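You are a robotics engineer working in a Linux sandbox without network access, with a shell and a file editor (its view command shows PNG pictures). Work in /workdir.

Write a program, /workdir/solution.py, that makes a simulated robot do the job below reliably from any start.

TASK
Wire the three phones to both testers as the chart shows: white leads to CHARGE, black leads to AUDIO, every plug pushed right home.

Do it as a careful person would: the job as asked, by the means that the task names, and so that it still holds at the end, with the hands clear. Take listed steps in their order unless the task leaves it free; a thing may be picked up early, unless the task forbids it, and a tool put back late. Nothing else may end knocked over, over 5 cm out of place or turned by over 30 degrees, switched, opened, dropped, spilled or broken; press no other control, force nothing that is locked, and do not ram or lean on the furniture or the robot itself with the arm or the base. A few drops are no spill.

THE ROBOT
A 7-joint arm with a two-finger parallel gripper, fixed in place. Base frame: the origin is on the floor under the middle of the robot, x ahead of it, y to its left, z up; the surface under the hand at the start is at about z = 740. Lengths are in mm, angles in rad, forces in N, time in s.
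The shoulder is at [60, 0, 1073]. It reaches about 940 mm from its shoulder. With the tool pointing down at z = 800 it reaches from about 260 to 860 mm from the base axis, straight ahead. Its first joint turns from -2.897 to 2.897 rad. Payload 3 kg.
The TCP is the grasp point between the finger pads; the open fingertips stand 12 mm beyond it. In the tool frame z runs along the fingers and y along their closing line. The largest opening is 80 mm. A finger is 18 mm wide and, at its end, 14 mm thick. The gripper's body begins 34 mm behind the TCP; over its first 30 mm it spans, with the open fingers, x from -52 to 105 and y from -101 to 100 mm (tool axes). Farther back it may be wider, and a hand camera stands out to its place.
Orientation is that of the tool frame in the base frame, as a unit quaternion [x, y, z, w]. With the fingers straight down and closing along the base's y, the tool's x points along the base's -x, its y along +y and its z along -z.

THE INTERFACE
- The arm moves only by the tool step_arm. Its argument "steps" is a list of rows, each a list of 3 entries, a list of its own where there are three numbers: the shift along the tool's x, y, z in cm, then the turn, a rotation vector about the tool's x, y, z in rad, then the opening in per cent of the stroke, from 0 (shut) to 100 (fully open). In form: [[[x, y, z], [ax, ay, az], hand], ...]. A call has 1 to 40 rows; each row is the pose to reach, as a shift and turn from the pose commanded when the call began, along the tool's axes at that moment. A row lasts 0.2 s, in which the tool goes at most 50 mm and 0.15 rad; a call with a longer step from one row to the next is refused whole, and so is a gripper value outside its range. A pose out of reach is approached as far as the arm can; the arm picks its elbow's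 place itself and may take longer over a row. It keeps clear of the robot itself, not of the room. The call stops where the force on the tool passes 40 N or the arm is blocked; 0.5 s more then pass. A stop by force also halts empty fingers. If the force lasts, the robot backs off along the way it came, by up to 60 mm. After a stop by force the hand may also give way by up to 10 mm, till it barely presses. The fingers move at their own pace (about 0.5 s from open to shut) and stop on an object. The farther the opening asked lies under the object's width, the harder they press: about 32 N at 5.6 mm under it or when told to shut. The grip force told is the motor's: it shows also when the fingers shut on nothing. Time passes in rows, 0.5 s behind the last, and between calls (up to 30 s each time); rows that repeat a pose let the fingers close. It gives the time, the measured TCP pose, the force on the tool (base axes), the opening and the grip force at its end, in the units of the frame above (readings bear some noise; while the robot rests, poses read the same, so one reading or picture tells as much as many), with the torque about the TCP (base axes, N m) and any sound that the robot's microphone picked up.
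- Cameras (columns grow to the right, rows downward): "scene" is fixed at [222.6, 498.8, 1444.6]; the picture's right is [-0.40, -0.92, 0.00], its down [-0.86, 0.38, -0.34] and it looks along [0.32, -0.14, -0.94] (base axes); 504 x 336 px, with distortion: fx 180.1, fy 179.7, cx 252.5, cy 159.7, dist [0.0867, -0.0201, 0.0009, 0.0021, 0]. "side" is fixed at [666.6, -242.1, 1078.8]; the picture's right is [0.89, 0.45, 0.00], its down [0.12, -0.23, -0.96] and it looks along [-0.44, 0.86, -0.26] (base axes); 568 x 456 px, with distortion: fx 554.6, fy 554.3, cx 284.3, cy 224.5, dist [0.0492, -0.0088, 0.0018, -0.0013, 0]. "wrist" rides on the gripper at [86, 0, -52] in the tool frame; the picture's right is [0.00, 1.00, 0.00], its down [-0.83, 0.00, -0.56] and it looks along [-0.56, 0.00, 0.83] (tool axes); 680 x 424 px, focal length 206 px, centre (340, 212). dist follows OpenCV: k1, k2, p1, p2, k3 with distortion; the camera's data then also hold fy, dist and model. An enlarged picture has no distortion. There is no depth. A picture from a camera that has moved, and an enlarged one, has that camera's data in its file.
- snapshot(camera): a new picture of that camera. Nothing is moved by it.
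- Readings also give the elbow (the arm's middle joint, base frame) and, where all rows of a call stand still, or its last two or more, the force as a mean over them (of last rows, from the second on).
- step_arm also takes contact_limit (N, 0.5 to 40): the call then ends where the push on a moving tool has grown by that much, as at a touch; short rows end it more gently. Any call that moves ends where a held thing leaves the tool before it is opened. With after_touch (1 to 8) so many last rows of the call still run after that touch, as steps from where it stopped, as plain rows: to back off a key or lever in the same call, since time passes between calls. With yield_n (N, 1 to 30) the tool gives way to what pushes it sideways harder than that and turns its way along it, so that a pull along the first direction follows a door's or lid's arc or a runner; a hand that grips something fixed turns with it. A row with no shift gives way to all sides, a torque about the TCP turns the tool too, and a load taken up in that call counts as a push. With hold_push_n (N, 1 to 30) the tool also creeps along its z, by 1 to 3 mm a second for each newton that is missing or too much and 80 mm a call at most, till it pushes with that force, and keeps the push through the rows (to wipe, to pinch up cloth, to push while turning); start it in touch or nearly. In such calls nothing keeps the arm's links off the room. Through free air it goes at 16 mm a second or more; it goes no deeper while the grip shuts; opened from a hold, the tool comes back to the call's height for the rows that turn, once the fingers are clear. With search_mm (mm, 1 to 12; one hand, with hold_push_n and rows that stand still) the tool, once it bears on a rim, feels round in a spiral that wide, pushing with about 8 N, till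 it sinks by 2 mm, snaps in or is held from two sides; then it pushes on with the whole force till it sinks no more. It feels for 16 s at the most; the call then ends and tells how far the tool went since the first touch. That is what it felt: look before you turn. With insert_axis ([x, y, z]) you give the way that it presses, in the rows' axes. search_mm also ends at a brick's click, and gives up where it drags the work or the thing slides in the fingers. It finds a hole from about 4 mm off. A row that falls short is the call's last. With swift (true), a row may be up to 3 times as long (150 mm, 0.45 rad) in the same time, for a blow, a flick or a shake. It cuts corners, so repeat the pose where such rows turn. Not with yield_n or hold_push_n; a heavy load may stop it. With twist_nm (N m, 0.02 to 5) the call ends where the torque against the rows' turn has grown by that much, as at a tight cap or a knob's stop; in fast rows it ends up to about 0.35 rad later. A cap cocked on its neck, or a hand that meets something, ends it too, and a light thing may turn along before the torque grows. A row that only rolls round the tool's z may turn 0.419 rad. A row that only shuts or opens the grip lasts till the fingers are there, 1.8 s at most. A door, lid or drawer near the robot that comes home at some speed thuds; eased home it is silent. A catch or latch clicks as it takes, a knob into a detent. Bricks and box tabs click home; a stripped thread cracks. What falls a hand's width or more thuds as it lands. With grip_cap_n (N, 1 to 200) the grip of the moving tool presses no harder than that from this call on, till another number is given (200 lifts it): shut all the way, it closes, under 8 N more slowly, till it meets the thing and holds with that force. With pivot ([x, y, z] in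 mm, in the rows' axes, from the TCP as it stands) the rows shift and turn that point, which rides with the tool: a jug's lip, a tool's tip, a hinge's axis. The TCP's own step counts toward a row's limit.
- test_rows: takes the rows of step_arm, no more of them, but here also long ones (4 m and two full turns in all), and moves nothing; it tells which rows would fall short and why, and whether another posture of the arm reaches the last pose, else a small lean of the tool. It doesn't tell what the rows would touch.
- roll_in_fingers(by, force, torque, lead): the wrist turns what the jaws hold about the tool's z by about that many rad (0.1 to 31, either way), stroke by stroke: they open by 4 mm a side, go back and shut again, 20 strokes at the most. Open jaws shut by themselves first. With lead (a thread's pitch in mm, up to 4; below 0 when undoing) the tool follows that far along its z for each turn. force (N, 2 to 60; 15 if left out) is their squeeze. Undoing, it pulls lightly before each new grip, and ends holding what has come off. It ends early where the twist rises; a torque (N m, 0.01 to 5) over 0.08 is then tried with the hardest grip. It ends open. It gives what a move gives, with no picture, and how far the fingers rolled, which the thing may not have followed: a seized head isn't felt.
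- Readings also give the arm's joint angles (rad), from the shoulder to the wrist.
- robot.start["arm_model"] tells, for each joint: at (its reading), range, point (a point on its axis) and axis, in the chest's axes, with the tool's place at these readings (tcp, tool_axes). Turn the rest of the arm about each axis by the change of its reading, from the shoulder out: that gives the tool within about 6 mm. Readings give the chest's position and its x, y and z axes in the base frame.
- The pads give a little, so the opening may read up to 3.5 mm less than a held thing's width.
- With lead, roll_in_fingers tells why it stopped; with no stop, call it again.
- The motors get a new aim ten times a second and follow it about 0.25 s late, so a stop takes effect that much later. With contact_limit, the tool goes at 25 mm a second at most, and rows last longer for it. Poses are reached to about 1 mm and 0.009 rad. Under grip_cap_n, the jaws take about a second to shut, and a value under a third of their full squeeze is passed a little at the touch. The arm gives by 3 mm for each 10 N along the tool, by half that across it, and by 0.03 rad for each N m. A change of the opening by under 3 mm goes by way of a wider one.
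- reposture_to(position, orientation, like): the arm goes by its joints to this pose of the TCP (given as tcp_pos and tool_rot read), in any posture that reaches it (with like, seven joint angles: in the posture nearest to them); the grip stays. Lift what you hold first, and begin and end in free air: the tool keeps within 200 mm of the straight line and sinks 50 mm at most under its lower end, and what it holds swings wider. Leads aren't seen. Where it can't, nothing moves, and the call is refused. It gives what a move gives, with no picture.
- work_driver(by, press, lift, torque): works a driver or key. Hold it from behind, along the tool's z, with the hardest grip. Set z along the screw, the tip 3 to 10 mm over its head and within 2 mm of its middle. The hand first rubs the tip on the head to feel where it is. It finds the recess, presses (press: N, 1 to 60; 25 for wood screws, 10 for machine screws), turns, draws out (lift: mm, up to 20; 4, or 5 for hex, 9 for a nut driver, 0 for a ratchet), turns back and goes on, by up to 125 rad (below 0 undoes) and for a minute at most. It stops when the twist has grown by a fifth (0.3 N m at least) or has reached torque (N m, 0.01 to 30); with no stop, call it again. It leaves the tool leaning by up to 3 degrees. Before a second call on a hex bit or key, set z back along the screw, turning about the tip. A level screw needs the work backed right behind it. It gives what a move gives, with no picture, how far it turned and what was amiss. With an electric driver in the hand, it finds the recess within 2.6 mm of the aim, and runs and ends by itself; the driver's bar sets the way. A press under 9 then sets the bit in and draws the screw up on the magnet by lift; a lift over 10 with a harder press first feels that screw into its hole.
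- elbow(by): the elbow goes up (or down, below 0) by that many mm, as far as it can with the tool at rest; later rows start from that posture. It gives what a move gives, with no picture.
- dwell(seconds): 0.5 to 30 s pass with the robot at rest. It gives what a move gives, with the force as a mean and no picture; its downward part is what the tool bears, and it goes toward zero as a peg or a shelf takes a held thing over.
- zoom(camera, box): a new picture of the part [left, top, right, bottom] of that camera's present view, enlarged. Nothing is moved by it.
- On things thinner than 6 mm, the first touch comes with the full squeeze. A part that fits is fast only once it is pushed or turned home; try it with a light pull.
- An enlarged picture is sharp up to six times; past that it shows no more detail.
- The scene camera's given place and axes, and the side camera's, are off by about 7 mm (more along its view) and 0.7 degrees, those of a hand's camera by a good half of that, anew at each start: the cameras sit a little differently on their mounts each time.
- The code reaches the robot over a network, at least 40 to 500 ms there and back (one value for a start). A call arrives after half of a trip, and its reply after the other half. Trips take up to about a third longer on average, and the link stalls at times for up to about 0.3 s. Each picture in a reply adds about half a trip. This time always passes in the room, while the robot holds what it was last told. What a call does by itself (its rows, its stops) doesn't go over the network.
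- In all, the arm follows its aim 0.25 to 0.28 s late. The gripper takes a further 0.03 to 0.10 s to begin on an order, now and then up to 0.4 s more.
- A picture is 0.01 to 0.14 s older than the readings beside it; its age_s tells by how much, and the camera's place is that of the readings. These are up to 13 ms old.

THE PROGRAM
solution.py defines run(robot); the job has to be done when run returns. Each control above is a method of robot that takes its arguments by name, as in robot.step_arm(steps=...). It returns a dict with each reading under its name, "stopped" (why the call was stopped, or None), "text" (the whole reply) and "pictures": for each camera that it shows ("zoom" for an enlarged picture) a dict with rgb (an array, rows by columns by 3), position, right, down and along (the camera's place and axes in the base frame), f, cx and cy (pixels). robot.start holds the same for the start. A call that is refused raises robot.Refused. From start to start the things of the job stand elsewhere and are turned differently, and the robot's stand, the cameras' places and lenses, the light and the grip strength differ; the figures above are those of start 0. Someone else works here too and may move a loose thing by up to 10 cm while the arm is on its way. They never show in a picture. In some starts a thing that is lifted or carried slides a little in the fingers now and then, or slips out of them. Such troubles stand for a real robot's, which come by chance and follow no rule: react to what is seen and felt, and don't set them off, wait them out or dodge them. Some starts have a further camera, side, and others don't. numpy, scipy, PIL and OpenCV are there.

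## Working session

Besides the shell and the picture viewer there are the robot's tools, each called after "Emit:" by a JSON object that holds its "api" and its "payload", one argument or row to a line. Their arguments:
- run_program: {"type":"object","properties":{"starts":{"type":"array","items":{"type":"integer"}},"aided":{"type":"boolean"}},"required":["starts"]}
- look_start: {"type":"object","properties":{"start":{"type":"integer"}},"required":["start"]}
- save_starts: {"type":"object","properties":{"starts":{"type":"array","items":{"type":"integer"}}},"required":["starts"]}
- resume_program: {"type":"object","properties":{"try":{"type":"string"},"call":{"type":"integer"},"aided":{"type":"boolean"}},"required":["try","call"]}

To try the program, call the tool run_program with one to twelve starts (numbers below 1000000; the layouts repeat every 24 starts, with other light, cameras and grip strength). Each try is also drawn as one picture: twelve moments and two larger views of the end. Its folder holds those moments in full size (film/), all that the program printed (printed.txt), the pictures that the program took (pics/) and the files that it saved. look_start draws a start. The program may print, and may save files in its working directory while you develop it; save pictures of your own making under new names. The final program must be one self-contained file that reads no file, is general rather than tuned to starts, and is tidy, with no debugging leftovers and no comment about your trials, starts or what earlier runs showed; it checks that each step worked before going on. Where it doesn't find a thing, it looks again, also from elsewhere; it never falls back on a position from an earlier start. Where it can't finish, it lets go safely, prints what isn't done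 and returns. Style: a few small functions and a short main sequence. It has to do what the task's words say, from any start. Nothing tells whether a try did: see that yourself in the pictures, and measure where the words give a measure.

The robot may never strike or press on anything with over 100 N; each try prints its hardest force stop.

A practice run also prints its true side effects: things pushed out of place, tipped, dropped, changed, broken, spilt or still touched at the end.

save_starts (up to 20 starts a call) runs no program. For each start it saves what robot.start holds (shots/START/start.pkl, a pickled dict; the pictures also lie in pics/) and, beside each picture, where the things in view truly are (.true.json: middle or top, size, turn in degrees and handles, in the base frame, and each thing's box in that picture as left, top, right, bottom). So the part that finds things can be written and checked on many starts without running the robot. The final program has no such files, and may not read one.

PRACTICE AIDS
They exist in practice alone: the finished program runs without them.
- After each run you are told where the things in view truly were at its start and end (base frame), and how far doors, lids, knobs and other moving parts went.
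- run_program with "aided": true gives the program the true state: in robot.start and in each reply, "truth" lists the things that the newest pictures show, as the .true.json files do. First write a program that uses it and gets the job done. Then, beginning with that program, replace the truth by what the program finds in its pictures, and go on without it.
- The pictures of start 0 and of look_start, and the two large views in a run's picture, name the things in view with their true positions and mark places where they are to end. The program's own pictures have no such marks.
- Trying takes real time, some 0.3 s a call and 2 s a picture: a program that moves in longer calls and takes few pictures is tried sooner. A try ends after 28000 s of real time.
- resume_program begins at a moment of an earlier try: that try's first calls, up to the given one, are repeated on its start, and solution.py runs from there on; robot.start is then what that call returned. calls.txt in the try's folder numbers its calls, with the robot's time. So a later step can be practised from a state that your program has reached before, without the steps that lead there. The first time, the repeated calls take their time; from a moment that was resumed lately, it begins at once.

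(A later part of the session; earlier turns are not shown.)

View /tmp/a.png

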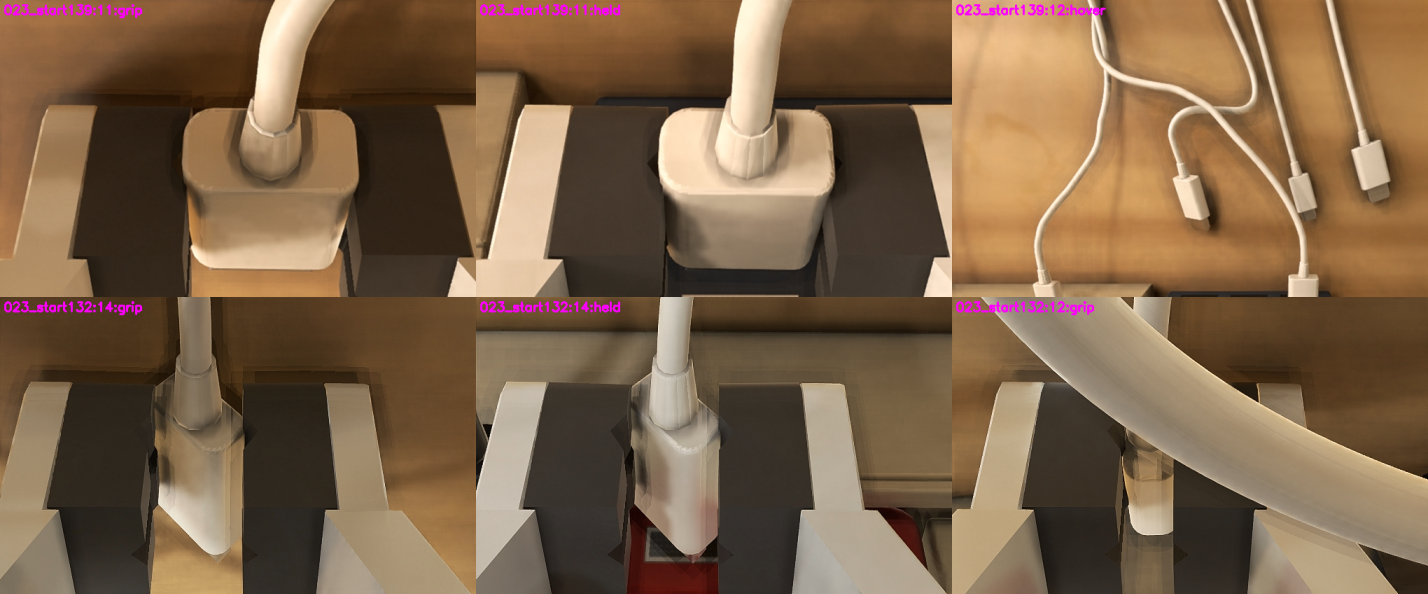

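```bash
cd /workdir; wc -l src/*.py; cat src/00_head.py src/10_hand.py src/20_rig.py
```

```text
  103 src/00_head.py
  166 src/10_hand.py
  187 src/20_rig.py
  234 src/30_leads.py
  162 src/40_plan.py
  302 src/50_work.py
   93 src/60_main.py
   41 src/dev_common.py
    6 src/dev_force.py
   15 src/dev_gather.py
   58 src/dev_log.py
    9 src/dev_resume.py
 1376 total
"""Wire three phones to the CHARGE and AUDIO testers as the chart shows.

All work is done in the rig's frame: the origin lies on the bench under the middle of the row of
sockets, x runs into the sockets, y to the left and z up. Lengths are in mm, angles in rad.
"""
import functools
import itertools
from collections import namedtuple
from dataclasses import dataclass, replace

import cv2
import numpy as np
from scipy import ndimage
from scipy.optimize import least_squares
from scipy.spatial.transform import Rotation

X, Y, Z = np.eye(3)
BENCH_HEIGHT, BENCH_FRONT = 740.0, -305.0
MAX_STEPS = 80

# The rig's build.
SOCKET_HEIGHT = 35.0
TESTER_Y, TESTER_PITCH, PHONE_PITCH = 198.0, 32.0, 86.0
CHARGE = [("wide", TESTER_Y + k * TESTER_PITCH) for k in (1, 0, -1)]
AUDIO = [("jack", -TESTER_Y + k * TESTER_PITCH) for k in (1, 0, -1)]
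PHONE_USB = [("slim", k * PHONE_PITCH + 3) for k in (1, 0, -1)]
PHONE_JACK = [("jack", k * PHONE_PITCH - 24) for k in (1, 0, -1)]
SOCKETS = CHARGE + PHONE_USB + PHONE_JACK + AUDIO
SOCKET_RIM = {"wide": (15.0, 7.0), "slim": (11.0, 5.0), "jack": (6.0, 6.0)}
CHART_FOOT, CHART_LEAN, CHART_COLUMN = 154.0, 0.38, 130.5
RIG_BOXES = np.array([[(0, 145, 0), (116, 251, 70)], [(0, -251, 0), (116, -145, 70)],
                      [(-4, -145, 0), (160, 145, 30)], [(0, -145, 0), (160, 145, 44)],
                      [(33, -145, 0), (46, 145, 54)], [(150, -185, 0), (260, 185, 270)]], float)

# The leads' build: a plug's body (length, width, height), its metal tip's length and its colour.
Build = namedtuple("Build", "length width height tip colour")
BUILDS = {"wide": Build(24, 16, 8, 9, "white"), "slim": Build(21, 12, 6, 7, "white"),
          "jack": Build(22, 8, 8, 14, "black")}
BOOT, CABLE_LENGTH, CABLE_WIDTH, TRACE_STEP = 8.0, 430.0, 3.3, 5.0

# The hand's outline in the tool frame, and the room it keeps out of besides the rig.
HAND_BOXES = [((-22, -102, -64), (22, 102, -34)), ((-53, -17, -70), (-20, 17, -38)),
              ((66, -18, -70), (106, 18, -32)), ((-9, -30, -34), (9, 30, 12))]
OFF_LIMITS = np.array([[(50, 430, 0), (400, 900, 400)], [(50, -900, 0), (400, -430, 400)]], float)
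FINGERTIP, FINGER_THICKNESS = 12.5, 14.0
GRIP_BACK, GRIP_PLAY, HOVER, CARRY_HEIGHT, DRAW_HEIGHT = 14.0, 3.5, 10.0, 72.0, 390.0

# The hand camera in the tool frame, near enough to aim a zoom.
CAMERA_PLACE = np.array([86.0, 0, -52])
CAMERA_AXES = np.array([[0, 1, 0], [-0.827, 0, -0.563], [-0.563, 0, 0.827]]).T
PICTURE, FOCAL = np.array([680, 424]), 206.0


class Trouble(Exception):
    """A step did not work."""


def unit(v):
    return v / max(np.linalg.norm(v), 1e-9)


def ramp(v, low, high):
    return np.clip((v - low) / (high - low), 0, 1)


def wrap(angle):
    return (angle + np.pi) % (2 * np.pi) - np.pi


def turn(axis, angle):
    return Rotation.from_rotvec(np.multiply(axis, angle)).as_matrix()


def tool_axes(heading=0.0, lean=0.0):
    """Fingers down, the camera behind them facing `heading`; `lean` tips the fingers forward."""
    return turn(Z, heading) @ turn(Y, np.pi - lean)


def span(half, step):
    """Even steps from about -half through 0 to half."""
    return step * np.arange(-round(half / step), round(half / step) + 1)


def grid(xs, ys, zs):
    return np.stack(np.meshgrid(xs, ys, zs), -1).reshape(-1, 3).astype(float)


def towards(heading):
    return np.stack([np.cos(heading), np.sin(heading)], -1)


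def lifted(point, z):
    return np.array([point[0], point[1], z], float)


def bearing_of(v):
    return np.arctan2(v[1], v[0])


def mouth(socket):
    return np.array([0, socket[1], SOCKET_HEIGHT])


# ---------------------------------------------------------------- arm and camera

class View:
    """A picture of the hand camera, placed in the hand's working frame."""

    def __init__(self, picture, hand):
        self.picture, self.rgb = picture, picture["rgb"]
        self.f, self.centre = picture["f"], np.array([picture["cx"], picture["cy"]])
        self.place(hand.mount, hand.origin, hand.axes)

    def place(self, mount, origin, axes):
        told = np.array([self.picture[k] for k in ("right", "down", "along")]).T
        self.eye = (self.picture["position"] + told @ mount[:3] - origin) @ axes
        self.axes = axes.T @ told @ Rotation.from_rotvec(mount[3:]).as_matrix()
        return self

    def project(self, points):
        seen = (np.asarray(points) - self.eye) @ self.axes
        return self.centre + self.f * seen[..., :2] / np.maximum(seen[..., 2:], 1e-3)

    def shows(self, points, margin=0):
        pixels = self.project(points)
        return ((pixels >= margin) & (pixels <= PICTURE - 1 - margin)).all(-1)

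    def sample(self, points, image=None, border=cv2.BORDER_REPLICATE):
        """The picture's (or image's) values at a 2-D array of points."""
        pixels = np.clip(self.project(points), -9, 9999).astype(np.float32)
        image = self.rgb if image is None else image
        return cv2.remap(image, pixels, None, cv2.INTER_LINEAR, borderMode=border)


def sheet(origin, across, down, us, vs):
    """Points on a plane, as rows by columns by 3."""
    return origin + np.asarray(us)[None, :, None] * across + np.asarray(vs)[:, None, None] * down


class Hand:
    """Moves the tool to poses in a working frame and takes pictures there."""

    def __init__(self, robot):
        self.robot, self.reading = robot, robot.start
        self.origin, self.axes, self.mount = np.zeros(3), np.eye(3), np.zeros(6)
        self.shoulder = np.add(robot.start["chest position"], robot.start["arm_model"]["point"][0])
        self.opening, self.heard = self.gap, set()
        self.aim = self.pos, self.rot
        self.outline = np.vstack([grid(*(np.linspace(a, b, 2 + int((b - a) / 20)) for a, b in zip(*box)))
                                  for box in HAND_BOXES])

    def set_frame(self, origin, yaw):
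        pos, rot = self.origin + self.axes @ self.aim[0], self.axes @ self.aim[1]
        shoulder = self.origin + self.axes @ self.shoulder
        self.origin, self.axes = np.array(origin, float), turn(Z, yaw)
        self.aim = (pos - self.origin) @ self.axes, self.axes.T @ rot
        self.shoulder = (shoulder - self.origin) @ self.axes

    @property
    def pos(self):
        return (self.reading["tcp_pos"] - self.origin) @ self.axes

    @property
    def rot(self):
        return self.axes.T @ Rotation.from_quat(self.reading["tool_rot"]).as_matrix()

    @property
    def force(self):
        return np.array(self.reading.get("mean force", self.reading["force"])) @ self.axes

    @property
    def gap(self):
        return self.reading["finger_gap"]

    def reaches(self, pos, rot):
        """Whether the pose leaves the elbow a useful bend."""
        to_wrist = pos - 207 * rot[:, 2] - self.shoulder
        along = to_wrist @ rot[:, 2]
        return np.hypot(np.linalg.norm(to_wrist - along * rot[:, 2]) - 88, along) < 692

    def can(self, pos, rot, seated=()):
        """Whether the pose is in reach, and clear of the rig and of the plugs in the seated sockets."""
        plugs = [[(-30, y - 6, 0), (0, y + 6, SOCKET_HEIGHT + 5)] for _, y in seated]
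        points, boxes = (pos + self.outline @ rot.T)[:, None], np.array([*RIG_BOXES, *OFF_LIMITS, *plugs])
        wrist_turn = bearing_of(-rot[:, 0]) - bearing_of(pos - self.shoulder)
        return (self.reaches(pos, rot) and abs(wrist_turn) < 2.65
                and not ((points > boxes[:, 0] - 5) & (points < boxes[:, 1] + [5, 5, 2])).all(-1).any())

    def go(self, *poses, opening=None, step=40.0, rest=0, **options):
        """Go through poses (a position, or a position and axes). False if the arm was stopped."""
        self.opening = self.opening if opening is None else opening
        path = [self.aim]
        for pose in poses or [self.aim]:
            pos, rot = pose if isinstance(pose, tuple) else (pose, path[-1][1])
            start, start_rot = path[-1]
            shift, spin = pos - start, Rotation.from_matrix(start_rot.T @ rot).as_rotvec()
            n = int(np.ceil(max(np.linalg.norm(shift) / step, np.linalg.norm(spin) / 0.13, 1)))
            path += [(start + shift * k / n, start_rot @ turn(spin, k / n)) for k in range(1, n + 1)]
        path = path[1:] + path[-1:] * rest
        return all(self.run_rows(path[i:i + 20], options) for i in range(0, len(path), 20))

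    def run_rows(self, path, options):
        start, start_rot = self.aim
        rows = [[((pos - start) @ start_rot / 10).tolist(),
                 Rotation.from_matrix(start_rot.T @ rot).as_rotvec().tolist(),
                 float(np.clip(self.opening / 0.8, 0, 100))] for pos, rot in path]
        self.reading = self.robot.step_arm(steps=rows, **options)
        self.heard.update(sound for sound in ("snap", "pop") if sound in self.reading["text"])
        self.aim = path[-1]
        if self.reading["stopped"] or np.linalg.norm(self.aim[0] - self.pos) > 10:
            way = unit(path[-1][0] - start)
            on_line = start + way * ((self.pos - start) @ way)
            straight = np.linalg.norm(on_line - self.pos) < 3 and np.allclose(start_rot, path[-1][1], atol=0.01)
            self.aim = (on_line, start_rot) if straight else (self.pos, self.rot)
            return False
        return True

    def move(self, *poses, **options):
        """Like go, through free air, where a stop is a fault."""
        if not self.go(*poses, **options):
            raise Trouble(f"the arm fell short ({self.reading['stopped']})")

    def settle(self, within=0.7):
        """Take out most of what is left of the arm's error."""
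        pos, rot = self.aim
        for share in (0.85, 0.6, 0.5):
            if np.linalg.norm(pos - self.pos) < within and np.allclose(rot, self.rot, atol=0.012):
                break
            self.aim = pos + share * (self.pos - pos), self.rot
            self.move((pos, rot), rest=2)

    def rise(self, height):
        if self.aim[0][2] < height:
            self.go(lifted(self.aim[0], height))

    def travel(self, pos, rot, opening):
        """Go to a pose high in the air, by the joints if the straight way fails or twists the arm."""
        self.rise(100)
        arrived = self.go((pos, rot), opening=opening, rest=2)
        if opening == 0 and self.gap > 1.2:
            self.go(opening=60, rest=5)
        joints = self.reading["joint angles"]
        if arrived and max(abs(joints[2]), abs(joints[4])) < 1.3:
            return
        self.rise(200)
        place, axes = self.origin + self.axes @ pos, self.axes @ rot
        bearing = bearing_of(place)
        like = [bearing, 0.2, 0, 2.2, 0, 0.8, wrap(bearing - np.arctan2(-axes[0, 1], axes[1, 1]))]
        try:
            self.reading = self.robot.reposture_to(position=place.tolist(), like=[float(a) for a in like],
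                                                   orientation=Rotation.from_matrix(axes).as_quat().tolist())
        except self.robot.Refused:
            pass
        self.aim = self.pos, self.rot
        self.move((pos, rot), rest=2)

    def look(self, target=None, zoom=1.0, box=None):
        """A picture, enlarged round a point or to a box."""
        if target is not None:
            seen = ((target - self.pos) @ self.rot - CAMERA_PLACE) @ CAMERA_AXES
            half = PICTURE / 2 / zoom
            middle = np.clip(PICTURE / 2 + FOCAL * seen[:2] / seen[2], half, PICTURE - half)
            box = [*(middle - half), *(middle + half)]
        if box is None:
            return View(self.robot.snapshot(camera="wrist")["pictures"]["wrist"], self)
        reply = self.robot.zoom(camera="wrist", box=[int(round(v)) for v in box])
        return View(reply["pictures"]["zoom"], self)


# ---------------------------------------------------------------- the rig and its chart

def colours(rgb):
    r, g, b = cv2.split(cv2.GaussianBlur(rgb, (0, 0), 0.8).astype(np.float32) + 6)
    return {"green": ramp(g / np.maximum(r, b), 1.05, 1.25),
            "navy": ramp(b / r, 0.7, 0.85) * ramp(g / b, 1.25, 1.1) * ramp(g, 140, 100),
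            "phone": ramp(r / g, 2.0, 2.6) * ramp(b / g, 0.6, 0.8) + ramp(b / r, 1.3, 1.7)
                     + ramp(g / b, 2.4, 3.2) * ramp(g / r, 0.68, 0.76),
            "wood": ramp(r / b, 1.5, 1.9) * ramp(r / g, 2.0, 1.8) * ramp(r / g, 1.1, 1.2)}


def match_rig(view, xs, ys, yaws, z):
    """(score, origin, yaw) of the rig's pose whose coloured parts fit the view best."""
    maps = colours(view.rgb)
    tester = np.vstack([grid([4, 33, 70, 112], [-48, 48], [70]), grid([75, 112], [0], [70]),
                        grid([0], [-48, 48], [6, 45]), grid([0], [0], [26])])
    phone = np.vstack([grid([0], [-25, -12, 14], [38]), grid([86, 104], [-18, 18], [43])])
    marks = [("green", tester - TESTER_Y * Y, 0.35), ("navy", tester + TESTER_Y * Y, 0.2),
             ("phone", np.vstack([phone + k * PHONE_PITCH * Y for k in (-1, 0, 1)]), 0.35),
             ("wood", grid([-15], np.arange(-240, 241, 60), [0]), 0.1)]
    origins, found = grid(xs, ys, [z]), []
    for yaw in yaws:
        score = np.prod([(0.02 + view.sample(origins[:, None] + points @ turn(Z, yaw).T, maps[name],
                                             cv2.BORDER_CONSTANT).mean(1)) ** weight
                         for name, points, weight in marks], axis=0)
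        found.append((score.max(), origins[score.argmax()], yaw))
    return max(found, key=lambda f: f[0])


def locate_rig(view, z):
    wide = np.arange(-480, 481, 12)
    facing = bearing_of(view.axes[:, 2])
    x, y, _ = view.eye + turn(Z, facing) @ (330 * X)
    _, (x, y, _), yaw = match_rig(view, x + wide, y + wide, facing + np.radians(np.arange(-70, 71, 5)), z)
    near = np.arange(-21, 22, 3)
    return match_rig(view, x + near, y + near, yaw + np.radians(np.arange(-5, 5.1, 0.5)), z)


def swing_to(hand, bearing, radius, height):
    """Go on an arc round the robot, facing outward."""
    now = bearing_of(hand.pos - hand.shoulder)
    arc = [np.array([hand.shoulder[0] + radius * np.cos(a), hand.shoulder[1] + radius * np.sin(a), height])
           for a in np.linspace(now, bearing, 2 + int(abs(bearing - now) / 0.3))]
    hand.go(*arc[:-1], (arc[-1], tool_axes(bearing)), opening=80, rest=2)


def find_rig(hand):
    """Set the hand's frame on the rig, roughly: look from before it until the estimate settles."""
    first = bearing_of(hand.pos - hand.shoulder)
    for bearing in (0.6 * first, 0.0, 0.8, -0.8, 1.5, -1.5):
        swing_to(hand, bearing, 420, BENCH_HEIGHT + 320)
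        score, origin, yaw = locate_rig(hand.look(), BENCH_HEIGHT)
        for _ in range(4):
            if score < 0.25:
                break
            hand.set_frame(origin, yaw)
            hand.go((np.array([-130.0, 0, 260]), tool_axes(0, 0.15)), rest=2)
            score, shift, more = locate_rig(hand.look(), 0)
            origin, yaw = hand.origin + hand.axes @ shift, yaw + more
            if score > 0.5 and np.linalg.norm(shift) < 25 and abs(more) < 0.08:
                hand.set_frame(origin, yaw)
                return
        hand.set_frame(np.zeros(3), 0)
    raise Trouble("the rig was not found")


def peak(scores, row, col):
    """The place of a maximum, to a fraction of a cell."""
    def offset(a, b, c):
        return 0.5 * (a - c) / min(a - 2 * b + c, -1e-9)
    if not (0 < row < scores.shape[0] - 1 and 0 < col < scores.shape[1] - 1):
        return np.array([row, col], float)
    return np.array([row + offset(*scores[row - 1:row + 2, col]), col + offset(*scores[row, col - 1:col + 2])])


def spot_sockets(view, reach, cell=0.2):
    """[(socket, pixel)] of the pale socket rims, sought up to `reach` from where they should be."""
    pale, scores = view.rgb.min(2).astype(np.float32), {}
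    for socket in SOCKETS:
        if view.shows(mouth(socket), 25):
            w, h = np.divide(SOCKET_RIM[socket[0]], 2)
            u, v = np.meshgrid(span(w + 1.2, cell), span(h + 1.2, cell))
            out = np.hypot(u, v) - w if socket[0] == "jack" else np.maximum(abs(u) - w, abs(v) - h)
            rim = np.exp(-((out + 0.3) / 0.45) ** 2).astype(np.float32)
            face = view.sample(sheet(mouth(socket), Y, Z, span(u.max() + reach, cell), span(v.max() + reach, cell)), pale)
            scores[socket] = cv2.matchTemplate(face, rim, cv2.TM_CCOEFF_NORMED)
    if not scores:
        return []
    together = sum(ndimage.maximum_filter(s, 7).clip(0) ** 2 for s in scores.values())
    row, col = np.unravel_index(ndimage.gaussian_filter(together, 2).argmax(), together.shape)
    rows, cols = np.indices(together.shape)
    found = []
    for socket, score in scores.items():
        best = np.unravel_index(np.where(np.hypot(rows - row, cols - col) < 9, score, -1).argmax(), score.shape)
        if score[best] > 0.55:
            dz, dy = (peak(score, *best) - score.shape[0] // 2) * cell
            found.append((socket, view.project(mouth(socket) + dy * Y + dz * Z)))
    return found


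def fit_rig(hand, views, reach):
    """Fit the rig's pose and the camera's mount to the sockets in the views; the errors in mm."""
    spots = [spot_sockets(view, reach) for view in views]
    origin, yaw = hand.origin, bearing_of(hand.axes[:, 0])

    def errors(p):
        out = []
        for view, found in zip(views, spots):
            view.place(p[3:], origin + lifted(p, 0), turn(Z, yaw + p[2]))
            out += [(view.project(mouth(s)) - pixel) * np.linalg.norm(mouth(s) - view.eye) / view.f
                    for s, pixel in found]
        return np.concatenate(out + [p[3:6] * 0.01, p[6:] * 8])

    fit = least_squares(errors, np.r_[np.zeros(3), hand.mount], loss="cauchy", f_scale=reach / 10,
                        x_scale=[1, 1, 0.005, 1, 1, 1, 0.005, 0.005, 0.005])
    hand.mount = fit.x[3:]
    hand.set_frame(origin + lifted(fit.x, 0), yaw + fit.x[2])
    return np.linalg.norm(errors(fit.x)[:-6].reshape(-1, 2), axis=1)


def calibrate(hand):
    """Find the rig exactly, and the camera's true mount with it; gives the views taken."""
    views = []
    for extra in (0, 15, 30):
        for y, heading, lean, back, up in ((198, 0, 0.3, 70, 50), (190, 0.6, 0.1, 75, 55), (50, -0.5, -0.1, 65, 70),
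                                           (-50, 0.55, -0.15, 65, 70), (-190, -0.55, 0, 75, 55), (-198, 0, 0.25, 70, 50)):
            target = np.array([0, y, SOCKET_HEIGHT])
            pos = target + turn(Z, heading) @ [-back - extra, 0, up + extra]
            hand.go((pos, tool_axes(heading, lean)), opening=80, rest=3)
            views.append(hand.look(target, 3))
        for reach in (14, 7, 4, 2):
            errors = fit_rig(hand, views, reach)
        if (errors < 0.4).sum() >= max(15, 0.75 * len(errors)):
            return views
    raise Trouble("the sockets could not be measured")


def glyph(view, points):
    """The pale character in the middle of a patch, cut out and brought to one size."""
    patch = view.sample(points, view.rgb.min(2))
    _, ink = cv2.threshold(patch, 0, 1, cv2.THRESH_BINARY | cv2.THRESH_OTSU)
    count, labels, stats, middles = cv2.connectedComponentsWithStats(ink)
    off_middle = np.linalg.norm(middles - np.divide(ink.shape[::-1], 2), axis=1) / ink.shape[0]
    k = max(range(1, count), key=lambda i: stats[i, 4] * (off_middle[i] < 0.25), default=0)
    left, top, w, h, _ = stats[k]
    cut = cv2.resize((labels == k)[top:top + h, left:left + w].astype(np.float32), (24, 32))
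    cut = cv2.GaussianBlur(cut, (0, 0), 1.2).ravel()
    return unit(cut - cut.mean())


def best_order(scores):
    """For each row of a square table its column, and how clearly that beats the next best order."""
    ranked = sorted((sum(scores[i][j] for i, j in enumerate(order)), order)
                    for order in itertools.permutations(range(len(scores))))
    return ranked[-1][1], ranked[-1][0] - ranked[-2][0]


def read_chart(hand, views):
    """The six links, each a pair (tester socket, phone socket)."""
    def label(socket):
        at = mouth(socket) + 14.5 * Z
        view = max((v for v in views if v.shows(at, 45)), key=lambda v: unit(at - v.eye)[0])
        return glyph(view, sheet(at, -Y, -Z, np.arange(-10, 10, 0.2), np.arange(-8, 8, 0.2)))

    up = turn(Y, CHART_LEAN) @ Z
    board = sheet(CHART_FOOT * X, -Y, up, np.arange(-70, 71), np.arange(260, 50, -1))
    for back, height in ((160, 230), (190, 210), (130, 260)):
        hand.travel(np.array([-back, 0.0, height]), tool_axes(0, 0.25), 80)
        view = hand.look(np.array([130, 0, 95]), 2.4)
        r, g, b = cv2.split(view.rgb.astype(np.float32))
        tints = [(r - g).clip(0), (b - r).clip(0), (g - b).clip(0)]
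        cells = [cv2.blur(view.sample(board, tint), (96, 36)) for tint in tints]
        rows = [board[np.unravel_index(cell.argmax(), cell.shape)] for cell in cells]
        phones, sure = best_order([[view.sample(sheet([0, y, 38], Y, Z, [-32, -18, -12, 12, 22], [-2, 0, 2]), tint).mean() / 50
                                    for _, y in PHONE_USB] for tint in tints])
        links = []
        for side, tester, phone in ((1, CHARGE, PHONE_USB), (-1, AUDIO, PHONE_JACK)):
            printed = [glyph(view, sheet(row + side * CHART_COLUMN * Y, -Y, -up, np.arange(-20, 20, 0.4),
                                         np.arange(-17, 17, 0.4))) for row in rows]
            order, margin = best_order(np.array(printed) @ np.array([label(s) for s in tester]).T)
            links += [(tester[i], phone[j]) for i, j in zip(order, phones)]
            sure = min(sure, margin)
        if sure > 0.2 and np.diff(sorted(row[2] for row in rows)).min() > 25:
            return links
    raise Trouble("the chart could not be read")
```

```bash
cd /workdir; cat src/50_work.py src/60_main.py
```

```text
# ---------------------------------------------------------------- handling

# A way to take hold: the hand's pose, the width between the fingers, the way in from the side, the
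# range of the opening once they are shut, how the plug lies then, and whether it can go in so.
Hold = namedtuple("Hold", "pos rot width entry gaps plug square")


def grip_pose(point, heading, lean=0.0, level=0.0):
    """The pose that has the fingers' ends at a level, on either side of a point."""
    rot = tool_axes(heading, lean)
    return lifted(point, level + 3.5 + 7 * abs(lean)) - (FINGERTIP - 3.5) * rot[:, 2], rot


def socket_lean(hand, socket):
    """The least lean with which the hand reaches a socket."""
    return next((lean for lean in (0, 0.1, 0.2) if hand.reaches(*grip_pose((-GRIP_BACK, socket[1]), 0, lean, 32))), 0.3)


def exact_plug(views, seen, eye):
    """The exact pose and kind of a plug that was seen from `eye`."""
    tops = [TopView(seen.front - 100, seen.front + 100, 0.5).add(view) for view in views]
    between, fits = (views[0].eye + views[1].eye) / 2, []
    for kind in (k for k, build in BUILDS.items() if build.colour == BUILDS[seen.kind].colour):
        fit = fit_plug(tops, replace(seen, kind=kind), 1.6, span(6, 1.5), span(0.18, 0.06), range(0, 36, 5), eye=eye)
        fits.append(fit_plug(tops, fit, 0.9, span(1.5, 0.5), span(0.06, 0.03), span(3, 1.5), between))
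    best = max(fits, key=lambda fit: fit.score)
    fine = fit_plug(tops, best, 0.4, span(0.6, 0.3), span(0.03, 0.015), span(1.4, 0.7), between)
    clearest = max(fit_plug([top], best, 0.9, [0], [0]).score for top in tops)
    return replace(fine, score=(best.score + clearest) / 2)


def look_closer(hand, top, seen, plugs):
    """The plug as a close look shows it, and a map round it, with the others' metal tips drawn in."""
    views = look_down(hand, lifted(seen.behind(45), seen.z), 200, 2.2, (50, -50), 0.27)
    plug = exact_plug(views, seen, top.eye(seen.front))
    near = stereo(views, plug.behind(45), plug.z)
    for other in plugs:
        if other is not seen and other.score > 0.5:
            near.draw("taken", [other.front, other.behind(2 - BUILDS[other.kind].tip)], 4, 1)
    return plug, near


def grip_spots(near, plug):
    """[(cost, point, heading, thickness)] on a plug and its cable; all else goes on the map as "other"."""
    build = BUILDS[plug.kind]
    cable, headings = cable_of(near, plug, 120)
    count = (np.minimum.accumulate(ndimage.maximum_filter1d(near.at(build.colour, cable), 3)) > 0.3).sum()
    near.maps["other"] = near.maps["taken"].copy()
    near.draw("other", [plug.behind(-4), plug.behind(build.length)], build.width + 4, 0)
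    near.draw("other", [plug.behind(-build.tip), plug.root, *cable[:min(count, 8)]], 8, 0)
    return [(0, plug.grip, plug.heading, build.width), (20, plug.behind(4), plug.heading, build.width),
            *((18 + k / 2, cable[k], headings[k], CABLE_WIDTH) for k in range(1, count - 1, 2))]


def ways_in(near, point, heading):
    """[(cost, offset)] of places near a hold where the shut fingers come down, and the plug up, clear of cables."""
    offsets = grid(span(52, 4), span(52, 4), [0])
    fingers = patch(point + offsets[:, :2], heading, span(12, 2), span(FINGER_THICKNESS + 4, 2))
    nose = patch(point + offsets[:, :2], heading, np.arange(14, 29, 2), span(8, 2))
    costs = (near.at("air", fingers).sum(1) + 0.4 * near.at("air", nose).sum(1)).clip(0, 30)
    costs += 0.2 * near.at("other", fingers).sum(1).clip(0, 25) + 0.15 * np.linalg.norm(offsets, axis=1)
    return [(costs[k], offsets[k]) for k in costs.argsort()]


def holds(hand, near, plug, socket, seated):
    """(cost, hold) for each way to take hold that the hand has room for. Shutting turns a thing square."""
    lying = plug.z - BUILDS[plug.kind].height / 2 < 2.5
    for cost, point, along, thickness in grip_spots(near, plug):
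        thin, square = thickness == CABLE_WIDTH, cost == 0 and plug.z < 12 and plug.kind == socket[0]
        level = (0 if thin else 1) if lying else plug.z - 3.5
        for skew, square in itertools.product(span(1.05 if thin else 0.6, 0.15), {square, False}):
            heading = along + skew if square else wrap(2 * (along + skew)) / 2
            width = thickness / np.cos(skew) + 18 * np.tan(abs(skew))
            least = socket_lean(hand, socket) if square else 0
            poses = (grip_pose(point, heading, lean, level) for lean in (0, 0.1, 0.2, 0.3) if lean >= least)
            pose = next((pose for pose in poses if hand.can(*pose, seated)), None)
            if pose and point[0] > BENCH_FRONT:
                front = point + turn(Z, skew)[:2, :2] @ (plug.front - point)
                held = replace(plug, front=front, heading=wrap(plug.heading + skew))
                gaps = (0.8, 4.6) if thin else (4.6, (thickness if square else width) + 1.5)
                crowd = clutter(near, point, heading, width, "taken" if thin else "other")
                yield (cost + 14 * (cost == 0 and not square) + 12 * abs(skew) + min(0.7 * crowd, 40 + 0.1 * crowd),
                       Hold(*pose, width, None, gaps, held, square))


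def best_hold(hand, near, plug, socket, seated, misses):
    """The best way to take hold, if any: of the plug so that it can go in, else of it or its cable, to move it."""
    least, best = np.inf, None
    for cost, hold in sorted(holds(hand, near, plug, socket, seated), key=lambda option: option[0]):
        cost += 12 * sum(np.linalg.norm(hold.pos - miss.pos) < 18 and np.allclose(hold.rot, miss.rot, atol=0.7)
                         and miss.square == hold.square for miss in misses)
        if cost < least:
            effort, entry = next((way for way in ways_in(near, hold.pos[:2], bearing_of(-hold.rot[:, 0]))
                                  if hand.can(hold.pos + way[1] + HOVER * Z, hold.rot, seated)), (np.inf, None))
            if cost + effort < least:
                least, best = cost + effort, hold._replace(entry=entry)
    return best


def lower(hand, pos, past=0.0):
    """Come down gently to a point, or a little past it; how far above it the hand ends."""
    heights = [h for h in (8, 5, 3, 1.8, 0.8, 0, -0.6, -1.2) if -past <= h < hand.aim[0][2] - pos[2]]
    hand.go(*(pos + h * Z for h in heights), step=4.5, contact_limit=3)
    return hand.pos[2] - pos[2]


def pinch(hand, hold):
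    """Take the hold, and give it as it turned out. The fingers come in shut, so no other cable gets between them."""
    over = hold.pos + HOVER * Z
    hand.move((lifted(over + hold.entry, 90), hold.rot), lifted(over + hold.entry, 65), opening=0)
    hand.move(over + hold.entry, over + hold.entry, over, step=8, contact_limit=8)
    for wider in (0, 9, 18):
        hand.move(over, opening=hold.width + 2 * GRIP_PLAY + wider, rest=2)
        hand.settle(1.0)
        if lower(hand, hold.pos, 1.2 * (hold.gaps[0] < 1)) < 3.5:
            break
    else:
        raise Trouble("the fingers came down on something")
    hand.go(hand.aim[0] + 0.3 * Z * hand.force[2].clip(0, 6))
    hand.go(opening=0, rest=4)
    if not hold.gaps[0] < hand.gap < hold.gaps[1]:
        raise Trouble(f"the fingers shut to {hand.gap} mm")
    flat = -2.7 < hand.gap - BUILDS[hold.plug.kind].width < 0.1 and hand.force[2] < 3.5
    return hold._replace(square=hold.square and flat)


def let_go(hand, height=100):
    """Open a little and draw the fingers up and back; if a cable pulls, open wide and move off it."""
    if hand.opening == 0:
        hand.go(opening=hand.gap + 4.3, rest=2)
    hand.go(hand.aim[0] + 16 * Z - 5 * X, step=8)
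    for aside in (0, 15, -15):
        hand.go(opening=70 if aside else 35)
        if aside:
            slack = lifted(hand.aim[0], min(hand.aim[0][2], 55))
            hand.go(slack + aside * hand.aim[1][:, 1] - 5 * X, step=10, contact_limit=10)
        if hand.aim[0][2] >= height or hand.go(lifted(hand.aim[0], height), step=10, contact_limit=6):
            return


def carry(hand, hold, pos, rot):
    """Draw the held lead out the way the fingers came in, and take it over the cables to a pose."""
    hand.go(hand.aim[0] + HOVER * Z, step=5)
    out = hand.aim[0] + hold.entry if hold else hand.aim[0]
    start_rot, high = hand.aim[1], lifted(out, CARRY_HEIGHT)
    clear = high + min(-45 - high[0], 0) * X
    if not hand.go(out, high, clear, (lifted(pos, CARRY_HEIGHT), rot), pos, step=20, contact_limit=8):
        if hand.gap > 0.8:
            if hand.aim[0][2] > 55 and np.linalg.norm((hand.aim[0] - out)[:2]) > 8:
                hand.go((clear, start_rot), high, step=20, contact_limit=12)
            lower(hand, lifted(hand.aim[0], out[2] - 5))
        raise Trouble("the lead is caught, or has slipped out")


def set_aside(hand, top, hold, plug, seated):
    """Bring the held lead to where its plug can be gripped squarely, and put it down; tip over one on its edge."""
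    (pos, rot), width, pivot = hand.aim, BUILDS[plug.kind].width, plug.behind(190)
    floor, places = FINGERTIP + 5 + 7 * np.hypot(*rot[:2, 2]), []
    trailing = ramp(np.linalg.norm(pos[:2] - plug.grip), 20, 60)
    top.draw("taken", [plug.front, plug.root], width + 3, 0)
    for grip in grid(np.arange(-255, -59, 15), plug.grip[1] + span(150, 15), [0])[:, :2]:
        shift, ahead = np.linalg.norm(grip - plug.grip), bearing_of(grip - pivot)
        spin = turn(Z, np.clip(wrap(ahead - plug.heading), *np.array([-2.2, 2.2]) - bearing_of(-rot[:, 0])))
        end = lifted(grip + (spin @ (pos - lifted(plug.grip, 0)))[:2], floor)
        if shift > 25 and abs(grip[1]) < 320 and end[0] > BENCH_FRONT and hand.can(end, spin @ rot, seated):
            square = hand.can(*grip_pose(grip + [12, 0], ahead, 0.1), seated)
            swept = top.at("taken", patch(np.linspace(plug.grip, grip, int(shift)), plug.heading, span(12, 1), [0])).sum()
            crowd = (clutter(top, grip, ahead, width + 10) + clutter(top, grip, ahead, width - 20)
                     + clutter(top, end[:2], ahead, 0) / 2 + trailing * swept)
            places.append((shift + abs(np.linalg.norm(grip - pivot) - 176) + 25 * abs(ahead) + 300 * (not square)
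                           + min(crowd, 200), end, spin @ rot))
    if not places:
        raise Trouble("there is no room for the plug")
    _, end, end_rot = min(places, key=lambda place: place[0])
    tipped = lifted(end, 60), end_rot @ turn(X, np.random.choice([-0.75, 0.75]))
    on_edge = BUILDS[plug.kind].colour == "white" and 4.6 < hand.gap < 9 and hand.can(*tipped, seated)
    carry(hand, hold, tipped[0] if on_edge else end + 8 * Z, end_rot)
    if on_edge:
        hand.go(tipped, rest=2, contact_limit=8)
    else:
        lower(hand, end)


def push(hand, distance, force=16.0):
    """Push toward the rig until something stops the hand firmly, and ease off."""
    hand.go(hand.aim[0] + distance * X, step=1.5, contact_limit=max(force + min(hand.force[0], 0), 3))
    hand.go(hand.aim[0] + 0.2 * min(hand.force[0] + 3, 0) * X)


def insert(hand, socket, front):
    """Push the held plug in; `front` is its body's front in the tool frame. True if it snapped home."""
    def standing_out():
        return -(hand.pos + hand.rot @ front)[0]

    def astray():
        return standing_out() < -6 or abs(hand.gap - gap) > 1.5

    tip, gap = BUILDS[socket[0]].tip, hand.gap
    hand.heard.discard("snap")
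    hand.go(hand.aim[0] + (standing_out() + 6) * X, step=2, contact_limit=5)
    if standing_out() < tip - 1.5:
        push(hand, max(standing_out(), 0) + 9)
    for force in (16, 20, 24) if socket[0] == "jack" else (16,):
        if "snap" in hand.heard or astray():
            break
        hand.go(hand.aim[0] - 1 * X)
        hand.go(rest=3, hold_push_n=10, search_mm=force / 4, insert_axis=(X @ hand.aim[1]).tolist())
        hand.aim = hand.pos, hand.aim[1]
        if not astray():
            push(hand, max(standing_out(), 0) + 9, force)
    return "snap" in hand.heard


def plug_in(hand, top, hold, socket, seated):
    """Carry the held plug to its socket and push it home; if it will not go in, put it down."""
    plug, build, gap = hold.plug, BUILDS[hold.plug.kind], hand.gap
    height = plug.z if plug.z - build.height / 2 > 1.5 else build.height / 2
    front = (lifted(plug.front, height) - hand.pos) @ hand.rot * [1, 0, 1]
    rot = turn(Z, -plug.heading) @ hold.rot
    ready = mouth(socket) - (build.tip + 6) * X - rot @ front
    carry(hand, hold, ready + [-25, 0, 18], rot)
    if hand.go(ready - 8 * X, ready - 8 * X, ready, step=8, contact_limit=6):
        hand.go(rest=2)
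        hand.settle()
    if abs(hand.gap - gap) > 1.5:
        raise Trouble("the plug slipped out")
    if not insert(hand, socket, front):
        hand.move(ready - 15 * X, step=4)
        set_aside(hand, top, None, Plug(plug.kind, (hand.aim[0] + rot @ front)[:2], 0.0), seated)
        raise Trouble("the plug did not go in")


def gap_in_view(view, socket):
    """How far the plug in a socket stands out from home, or None if there is no plug."""
    build = BUILDS[socket[0]]
    top = TopView((-100, socket[1] - 50), (0, socket[1] + 50), 0.25, SOCKET_HEIGHT).add(view)
    xs = np.arange(-build.length - 22, -12, 0.25)
    xs = xs[top.at("seen", np.c_[xs, 0 * xs + socket[1]]) == 1]
    widths = 0.25 * top.at(build.colour, sheet(socket[1] * Y, X, Y, xs, span(build.width / 2 + 1, 0.25))[..., :2]).sum(0)
    slope = (-build.length - view.eye[0]) / (view.eye[2] - SOCKET_HEIGHT)
    rear = 0.5 - build.length - (0 if socket[0] == "jack" else 0.35 * build.height * slope)
    gaps = np.arange(-1.5, build.tip + 1, 0.1)
    models = np.interp(xs + gaps[:, None] - rear, [-BOOT - 0.3, -BOOT + 0.3, -0.4, 0.4], [CABLE_WIDTH, 4.4, 5.4, build.width])
    scales = (np.median(widths / models, axis=1, keepdims=True)).clip(0.85, 1.05)
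    gap = gaps[((scales * models - widths) ** 2).clip(0, build.width ** 2 / 4).sum(1).argmin()]
    body, boot = widths[xs > rear - gap], widths[abs(xs - rear + gap + 5) < 3]
    return gap if len(body) and np.median(body) > 0.7 * build.width and np.median(boot) > 2 else None


def seat_gap(hand, socket):
    """The gap of a socket's plug, or None; one that does not seem nearly home is viewed from the sides too."""
    gaps = []
    for side in (0, 40, -40):
        gap = gap_in_view(look_down(hand, mouth(socket) - 30 * X, 200, 4.5, (side,))[0], socket)
        gaps += [] if gap is None else [gap]
        if min(gaps, default=np.inf) < 3:
            break
    return min(gaps, default=None)


def grip_boot(hand, socket, gap):
    """Grip the plug in a socket by its boot; True if the fingers have it."""
    lean = socket_lean(hand, socket)
    pos, rot = grip_pose((-gap - BUILDS[socket[0]].length - 11 - 8 * lean, socket[1]), 0, lean, SOCKET_HEIGHT - 4)
    hand.move((pos + 60 * Z, rot), pos + 12 * Z, opening=14, rest=2)
    hand.settle()
    return lower(hand, pos) < 3 and hand.go(opening=0, rest=4) and hand.gap > 0.8


def push_again(hand, socket, gap):
    """Push home a plug that stands out of its socket; gives the gap that is left, or None if no plug is in it."""
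    there = grip_boot(hand, socket, gap)
    if there:
        push(hand, gap + 9)
    let_go(hand)
    return seat_gap(hand, socket) if there or gap < 3 else None


def draw_out(hand, top, socket):
    """Unplug a lead and lift it, which draws its other end out into the open; gives the hold on it."""
    spots = grid([-190], socket[1] + span(195, 15), [0])[:, :2]
    spots = spots[abs(spots[:, 1]) < 280]
    spot = spots[top.at("taken", patch(spots, 0, span(70, 2), span(44, 2))).sum(1).argmin()]
    if not grip_boot(hand, socket, 0):
        raise Trouble("the plug in the socket could not be gripped")
    out, rot = hand.aim[0] - 35 * X, hand.aim[1]
    hand.move(out, step=3)
    clear = lifted(out - 20 * X, CARRY_HEIGHT)
    hand.go(clear, lifted(spot, CARRY_HEIGHT), lifted(spot, DRAW_HEIGHT), step=20, contact_limit=8)
    hand.move(clear, out, step=15, rest=2)
    return Hold(out, rot, 0, np.zeros(3), None, Plug(socket[0], np.array([-35, socket[1]]), 0.0, SOCKET_HEIGHT), True)


def is_home(hand, socket):
    """Look whether the socket has a plug, and push that home if it stands out."""
    gap = seat_gap(hand, socket)
    for allowed in (1.1, 1.4, 1.4):
        if gap is not None and gap > allowed:
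            gap = push_again(hand, socket, gap)
    return gap is not None and gap < 3


# ---------------------------------------------------------------- the job

class Job:
    """What is known so far: the filled sockets, which ends belong together, and what did not work."""

    def __init__(self, hand, links):
        self.hand, self.links = hand, links
        self.seated, self.tried = set(), set()
        self.leads, self.doubts, self.misses = [], [], []
        self.idle = self.stalled = 0  # steps since a plug was last taken, and since one last went in

    def check_sockets(self):
        """Look at every socket that has had a plug; True if all twelve are filled."""
        self.hand.heard.discard("pop")
        self.seated = {socket for socket in SOCKETS if socket in self.tried and is_home(self.hand, socket)}
        return len(self.seated) == len(SOCKETS)

    def look_over(self):
        """A map of the bench, the loose plugs on it, and any that seem too many."""
        self.idle, self.stalled = self.idle + 1, self.stalled + 1
        if self.idle % 4 == 0:
            self.doubts = []
        top, plugs, spare = survey(self.hand, self.seated, self.doubts, (90, 0, -90)[self.idle % 3])
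        if any(plug.score > 0.7 for plug in spare) or self.idle % 4 == 3 or "pop" in self.hand.heard:
            self.check_sockets()
            plugs, _, spare = loose_plugs(top, self.seated, self.doubts)
        return top, plugs, spare

    def take(self, top, seen, plugs, socket):
        """Look closely at a plug and take hold of it."""
        plug, near = look_closer(self.hand, top, seen, plugs)
        real = plug.score > 0.54 - 0.025 * self.idle
        if plug.kind != seen.kind or not real:
            self.doubts.append((seen, replace(plug, score=plug.score * real)))
            raise Trouble("the plug is not where it was")
        hold = best_hold(self.hand, near, plug, socket, self.seated, self.misses)
        if hold is None:
            self.doubts.append((seen, replace(seen, score=0.3)))
            raise Trouble("the plug cannot be reached")
        self.idle = 0
        self.misses.append(hold)
        return pinch(self.hand, hold)

    def seat(self, top, hold, socket):
        """Put the held plug into its socket, and let go once it has snapped home."""
        self.tried.add(socket)
        self.seated.discard(socket)
        plug_in(self.hand, top, hold, socket, self.seated)
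        self.seated.add(socket)
        let_go(self.hand)

    def step(self):
        """Put one plug in, or bring one to where it can be gripped."""
        top, plugs, spare = self.look_over()
        begun = [a for link in self.links for a, b in (link, link[::-1]) if a in self.seated and b not in self.seated]
        if begun and self.stalled % 5 == 0:
            socket = begun[self.stalled // 5 % len(begun)]
            return self.seat(top, draw_out(self.hand, top, socket), socket)
        leads = pair_up(top, plugs, self.links, self.seated, self.leads)
        self.leads += leads
        seen, socket = (next_move(top, leads, self.links, self.seated, self.misses)
                        or odd_move(plugs + spare, self.links, self.seated))
        hold = self.take(top, seen, plugs, socket)
        if hold.square:
            self.seat(top, hold, socket)
            self.leads = [tuple(socket if end is seen else end for end in lead) for lead in self.leads]
            self.misses.pop()
            self.stalled = 0
        else:
            set_aside(self.hand, top, hold, hold.plug, self.seated)
            let_go(self.hand)

    def wire(self):
        for _ in range(MAX_STEPS):
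            try:
                if len(self.seated) == len(SOCKETS) and self.check_sockets():
                    return
                self.step()
            except (Trouble, self.hand.robot.Refused) as trouble:
                print("Trying again:", trouble)
                let_go(self.hand, 220)
        raise Trouble(f"these sockets are still empty: {[s for s in SOCKETS if s not in self.seated]}")


def run(robot):
    hand = Hand(robot)
    try:
        find_rig(hand)
        Job(hand, read_chart(hand, calibrate(hand))).wire()
        print("All twelve plugs are home.")
    except (Trouble, robot.Refused) as trouble:
        print("Not done:", trouble)
    hand.rise(200)
```

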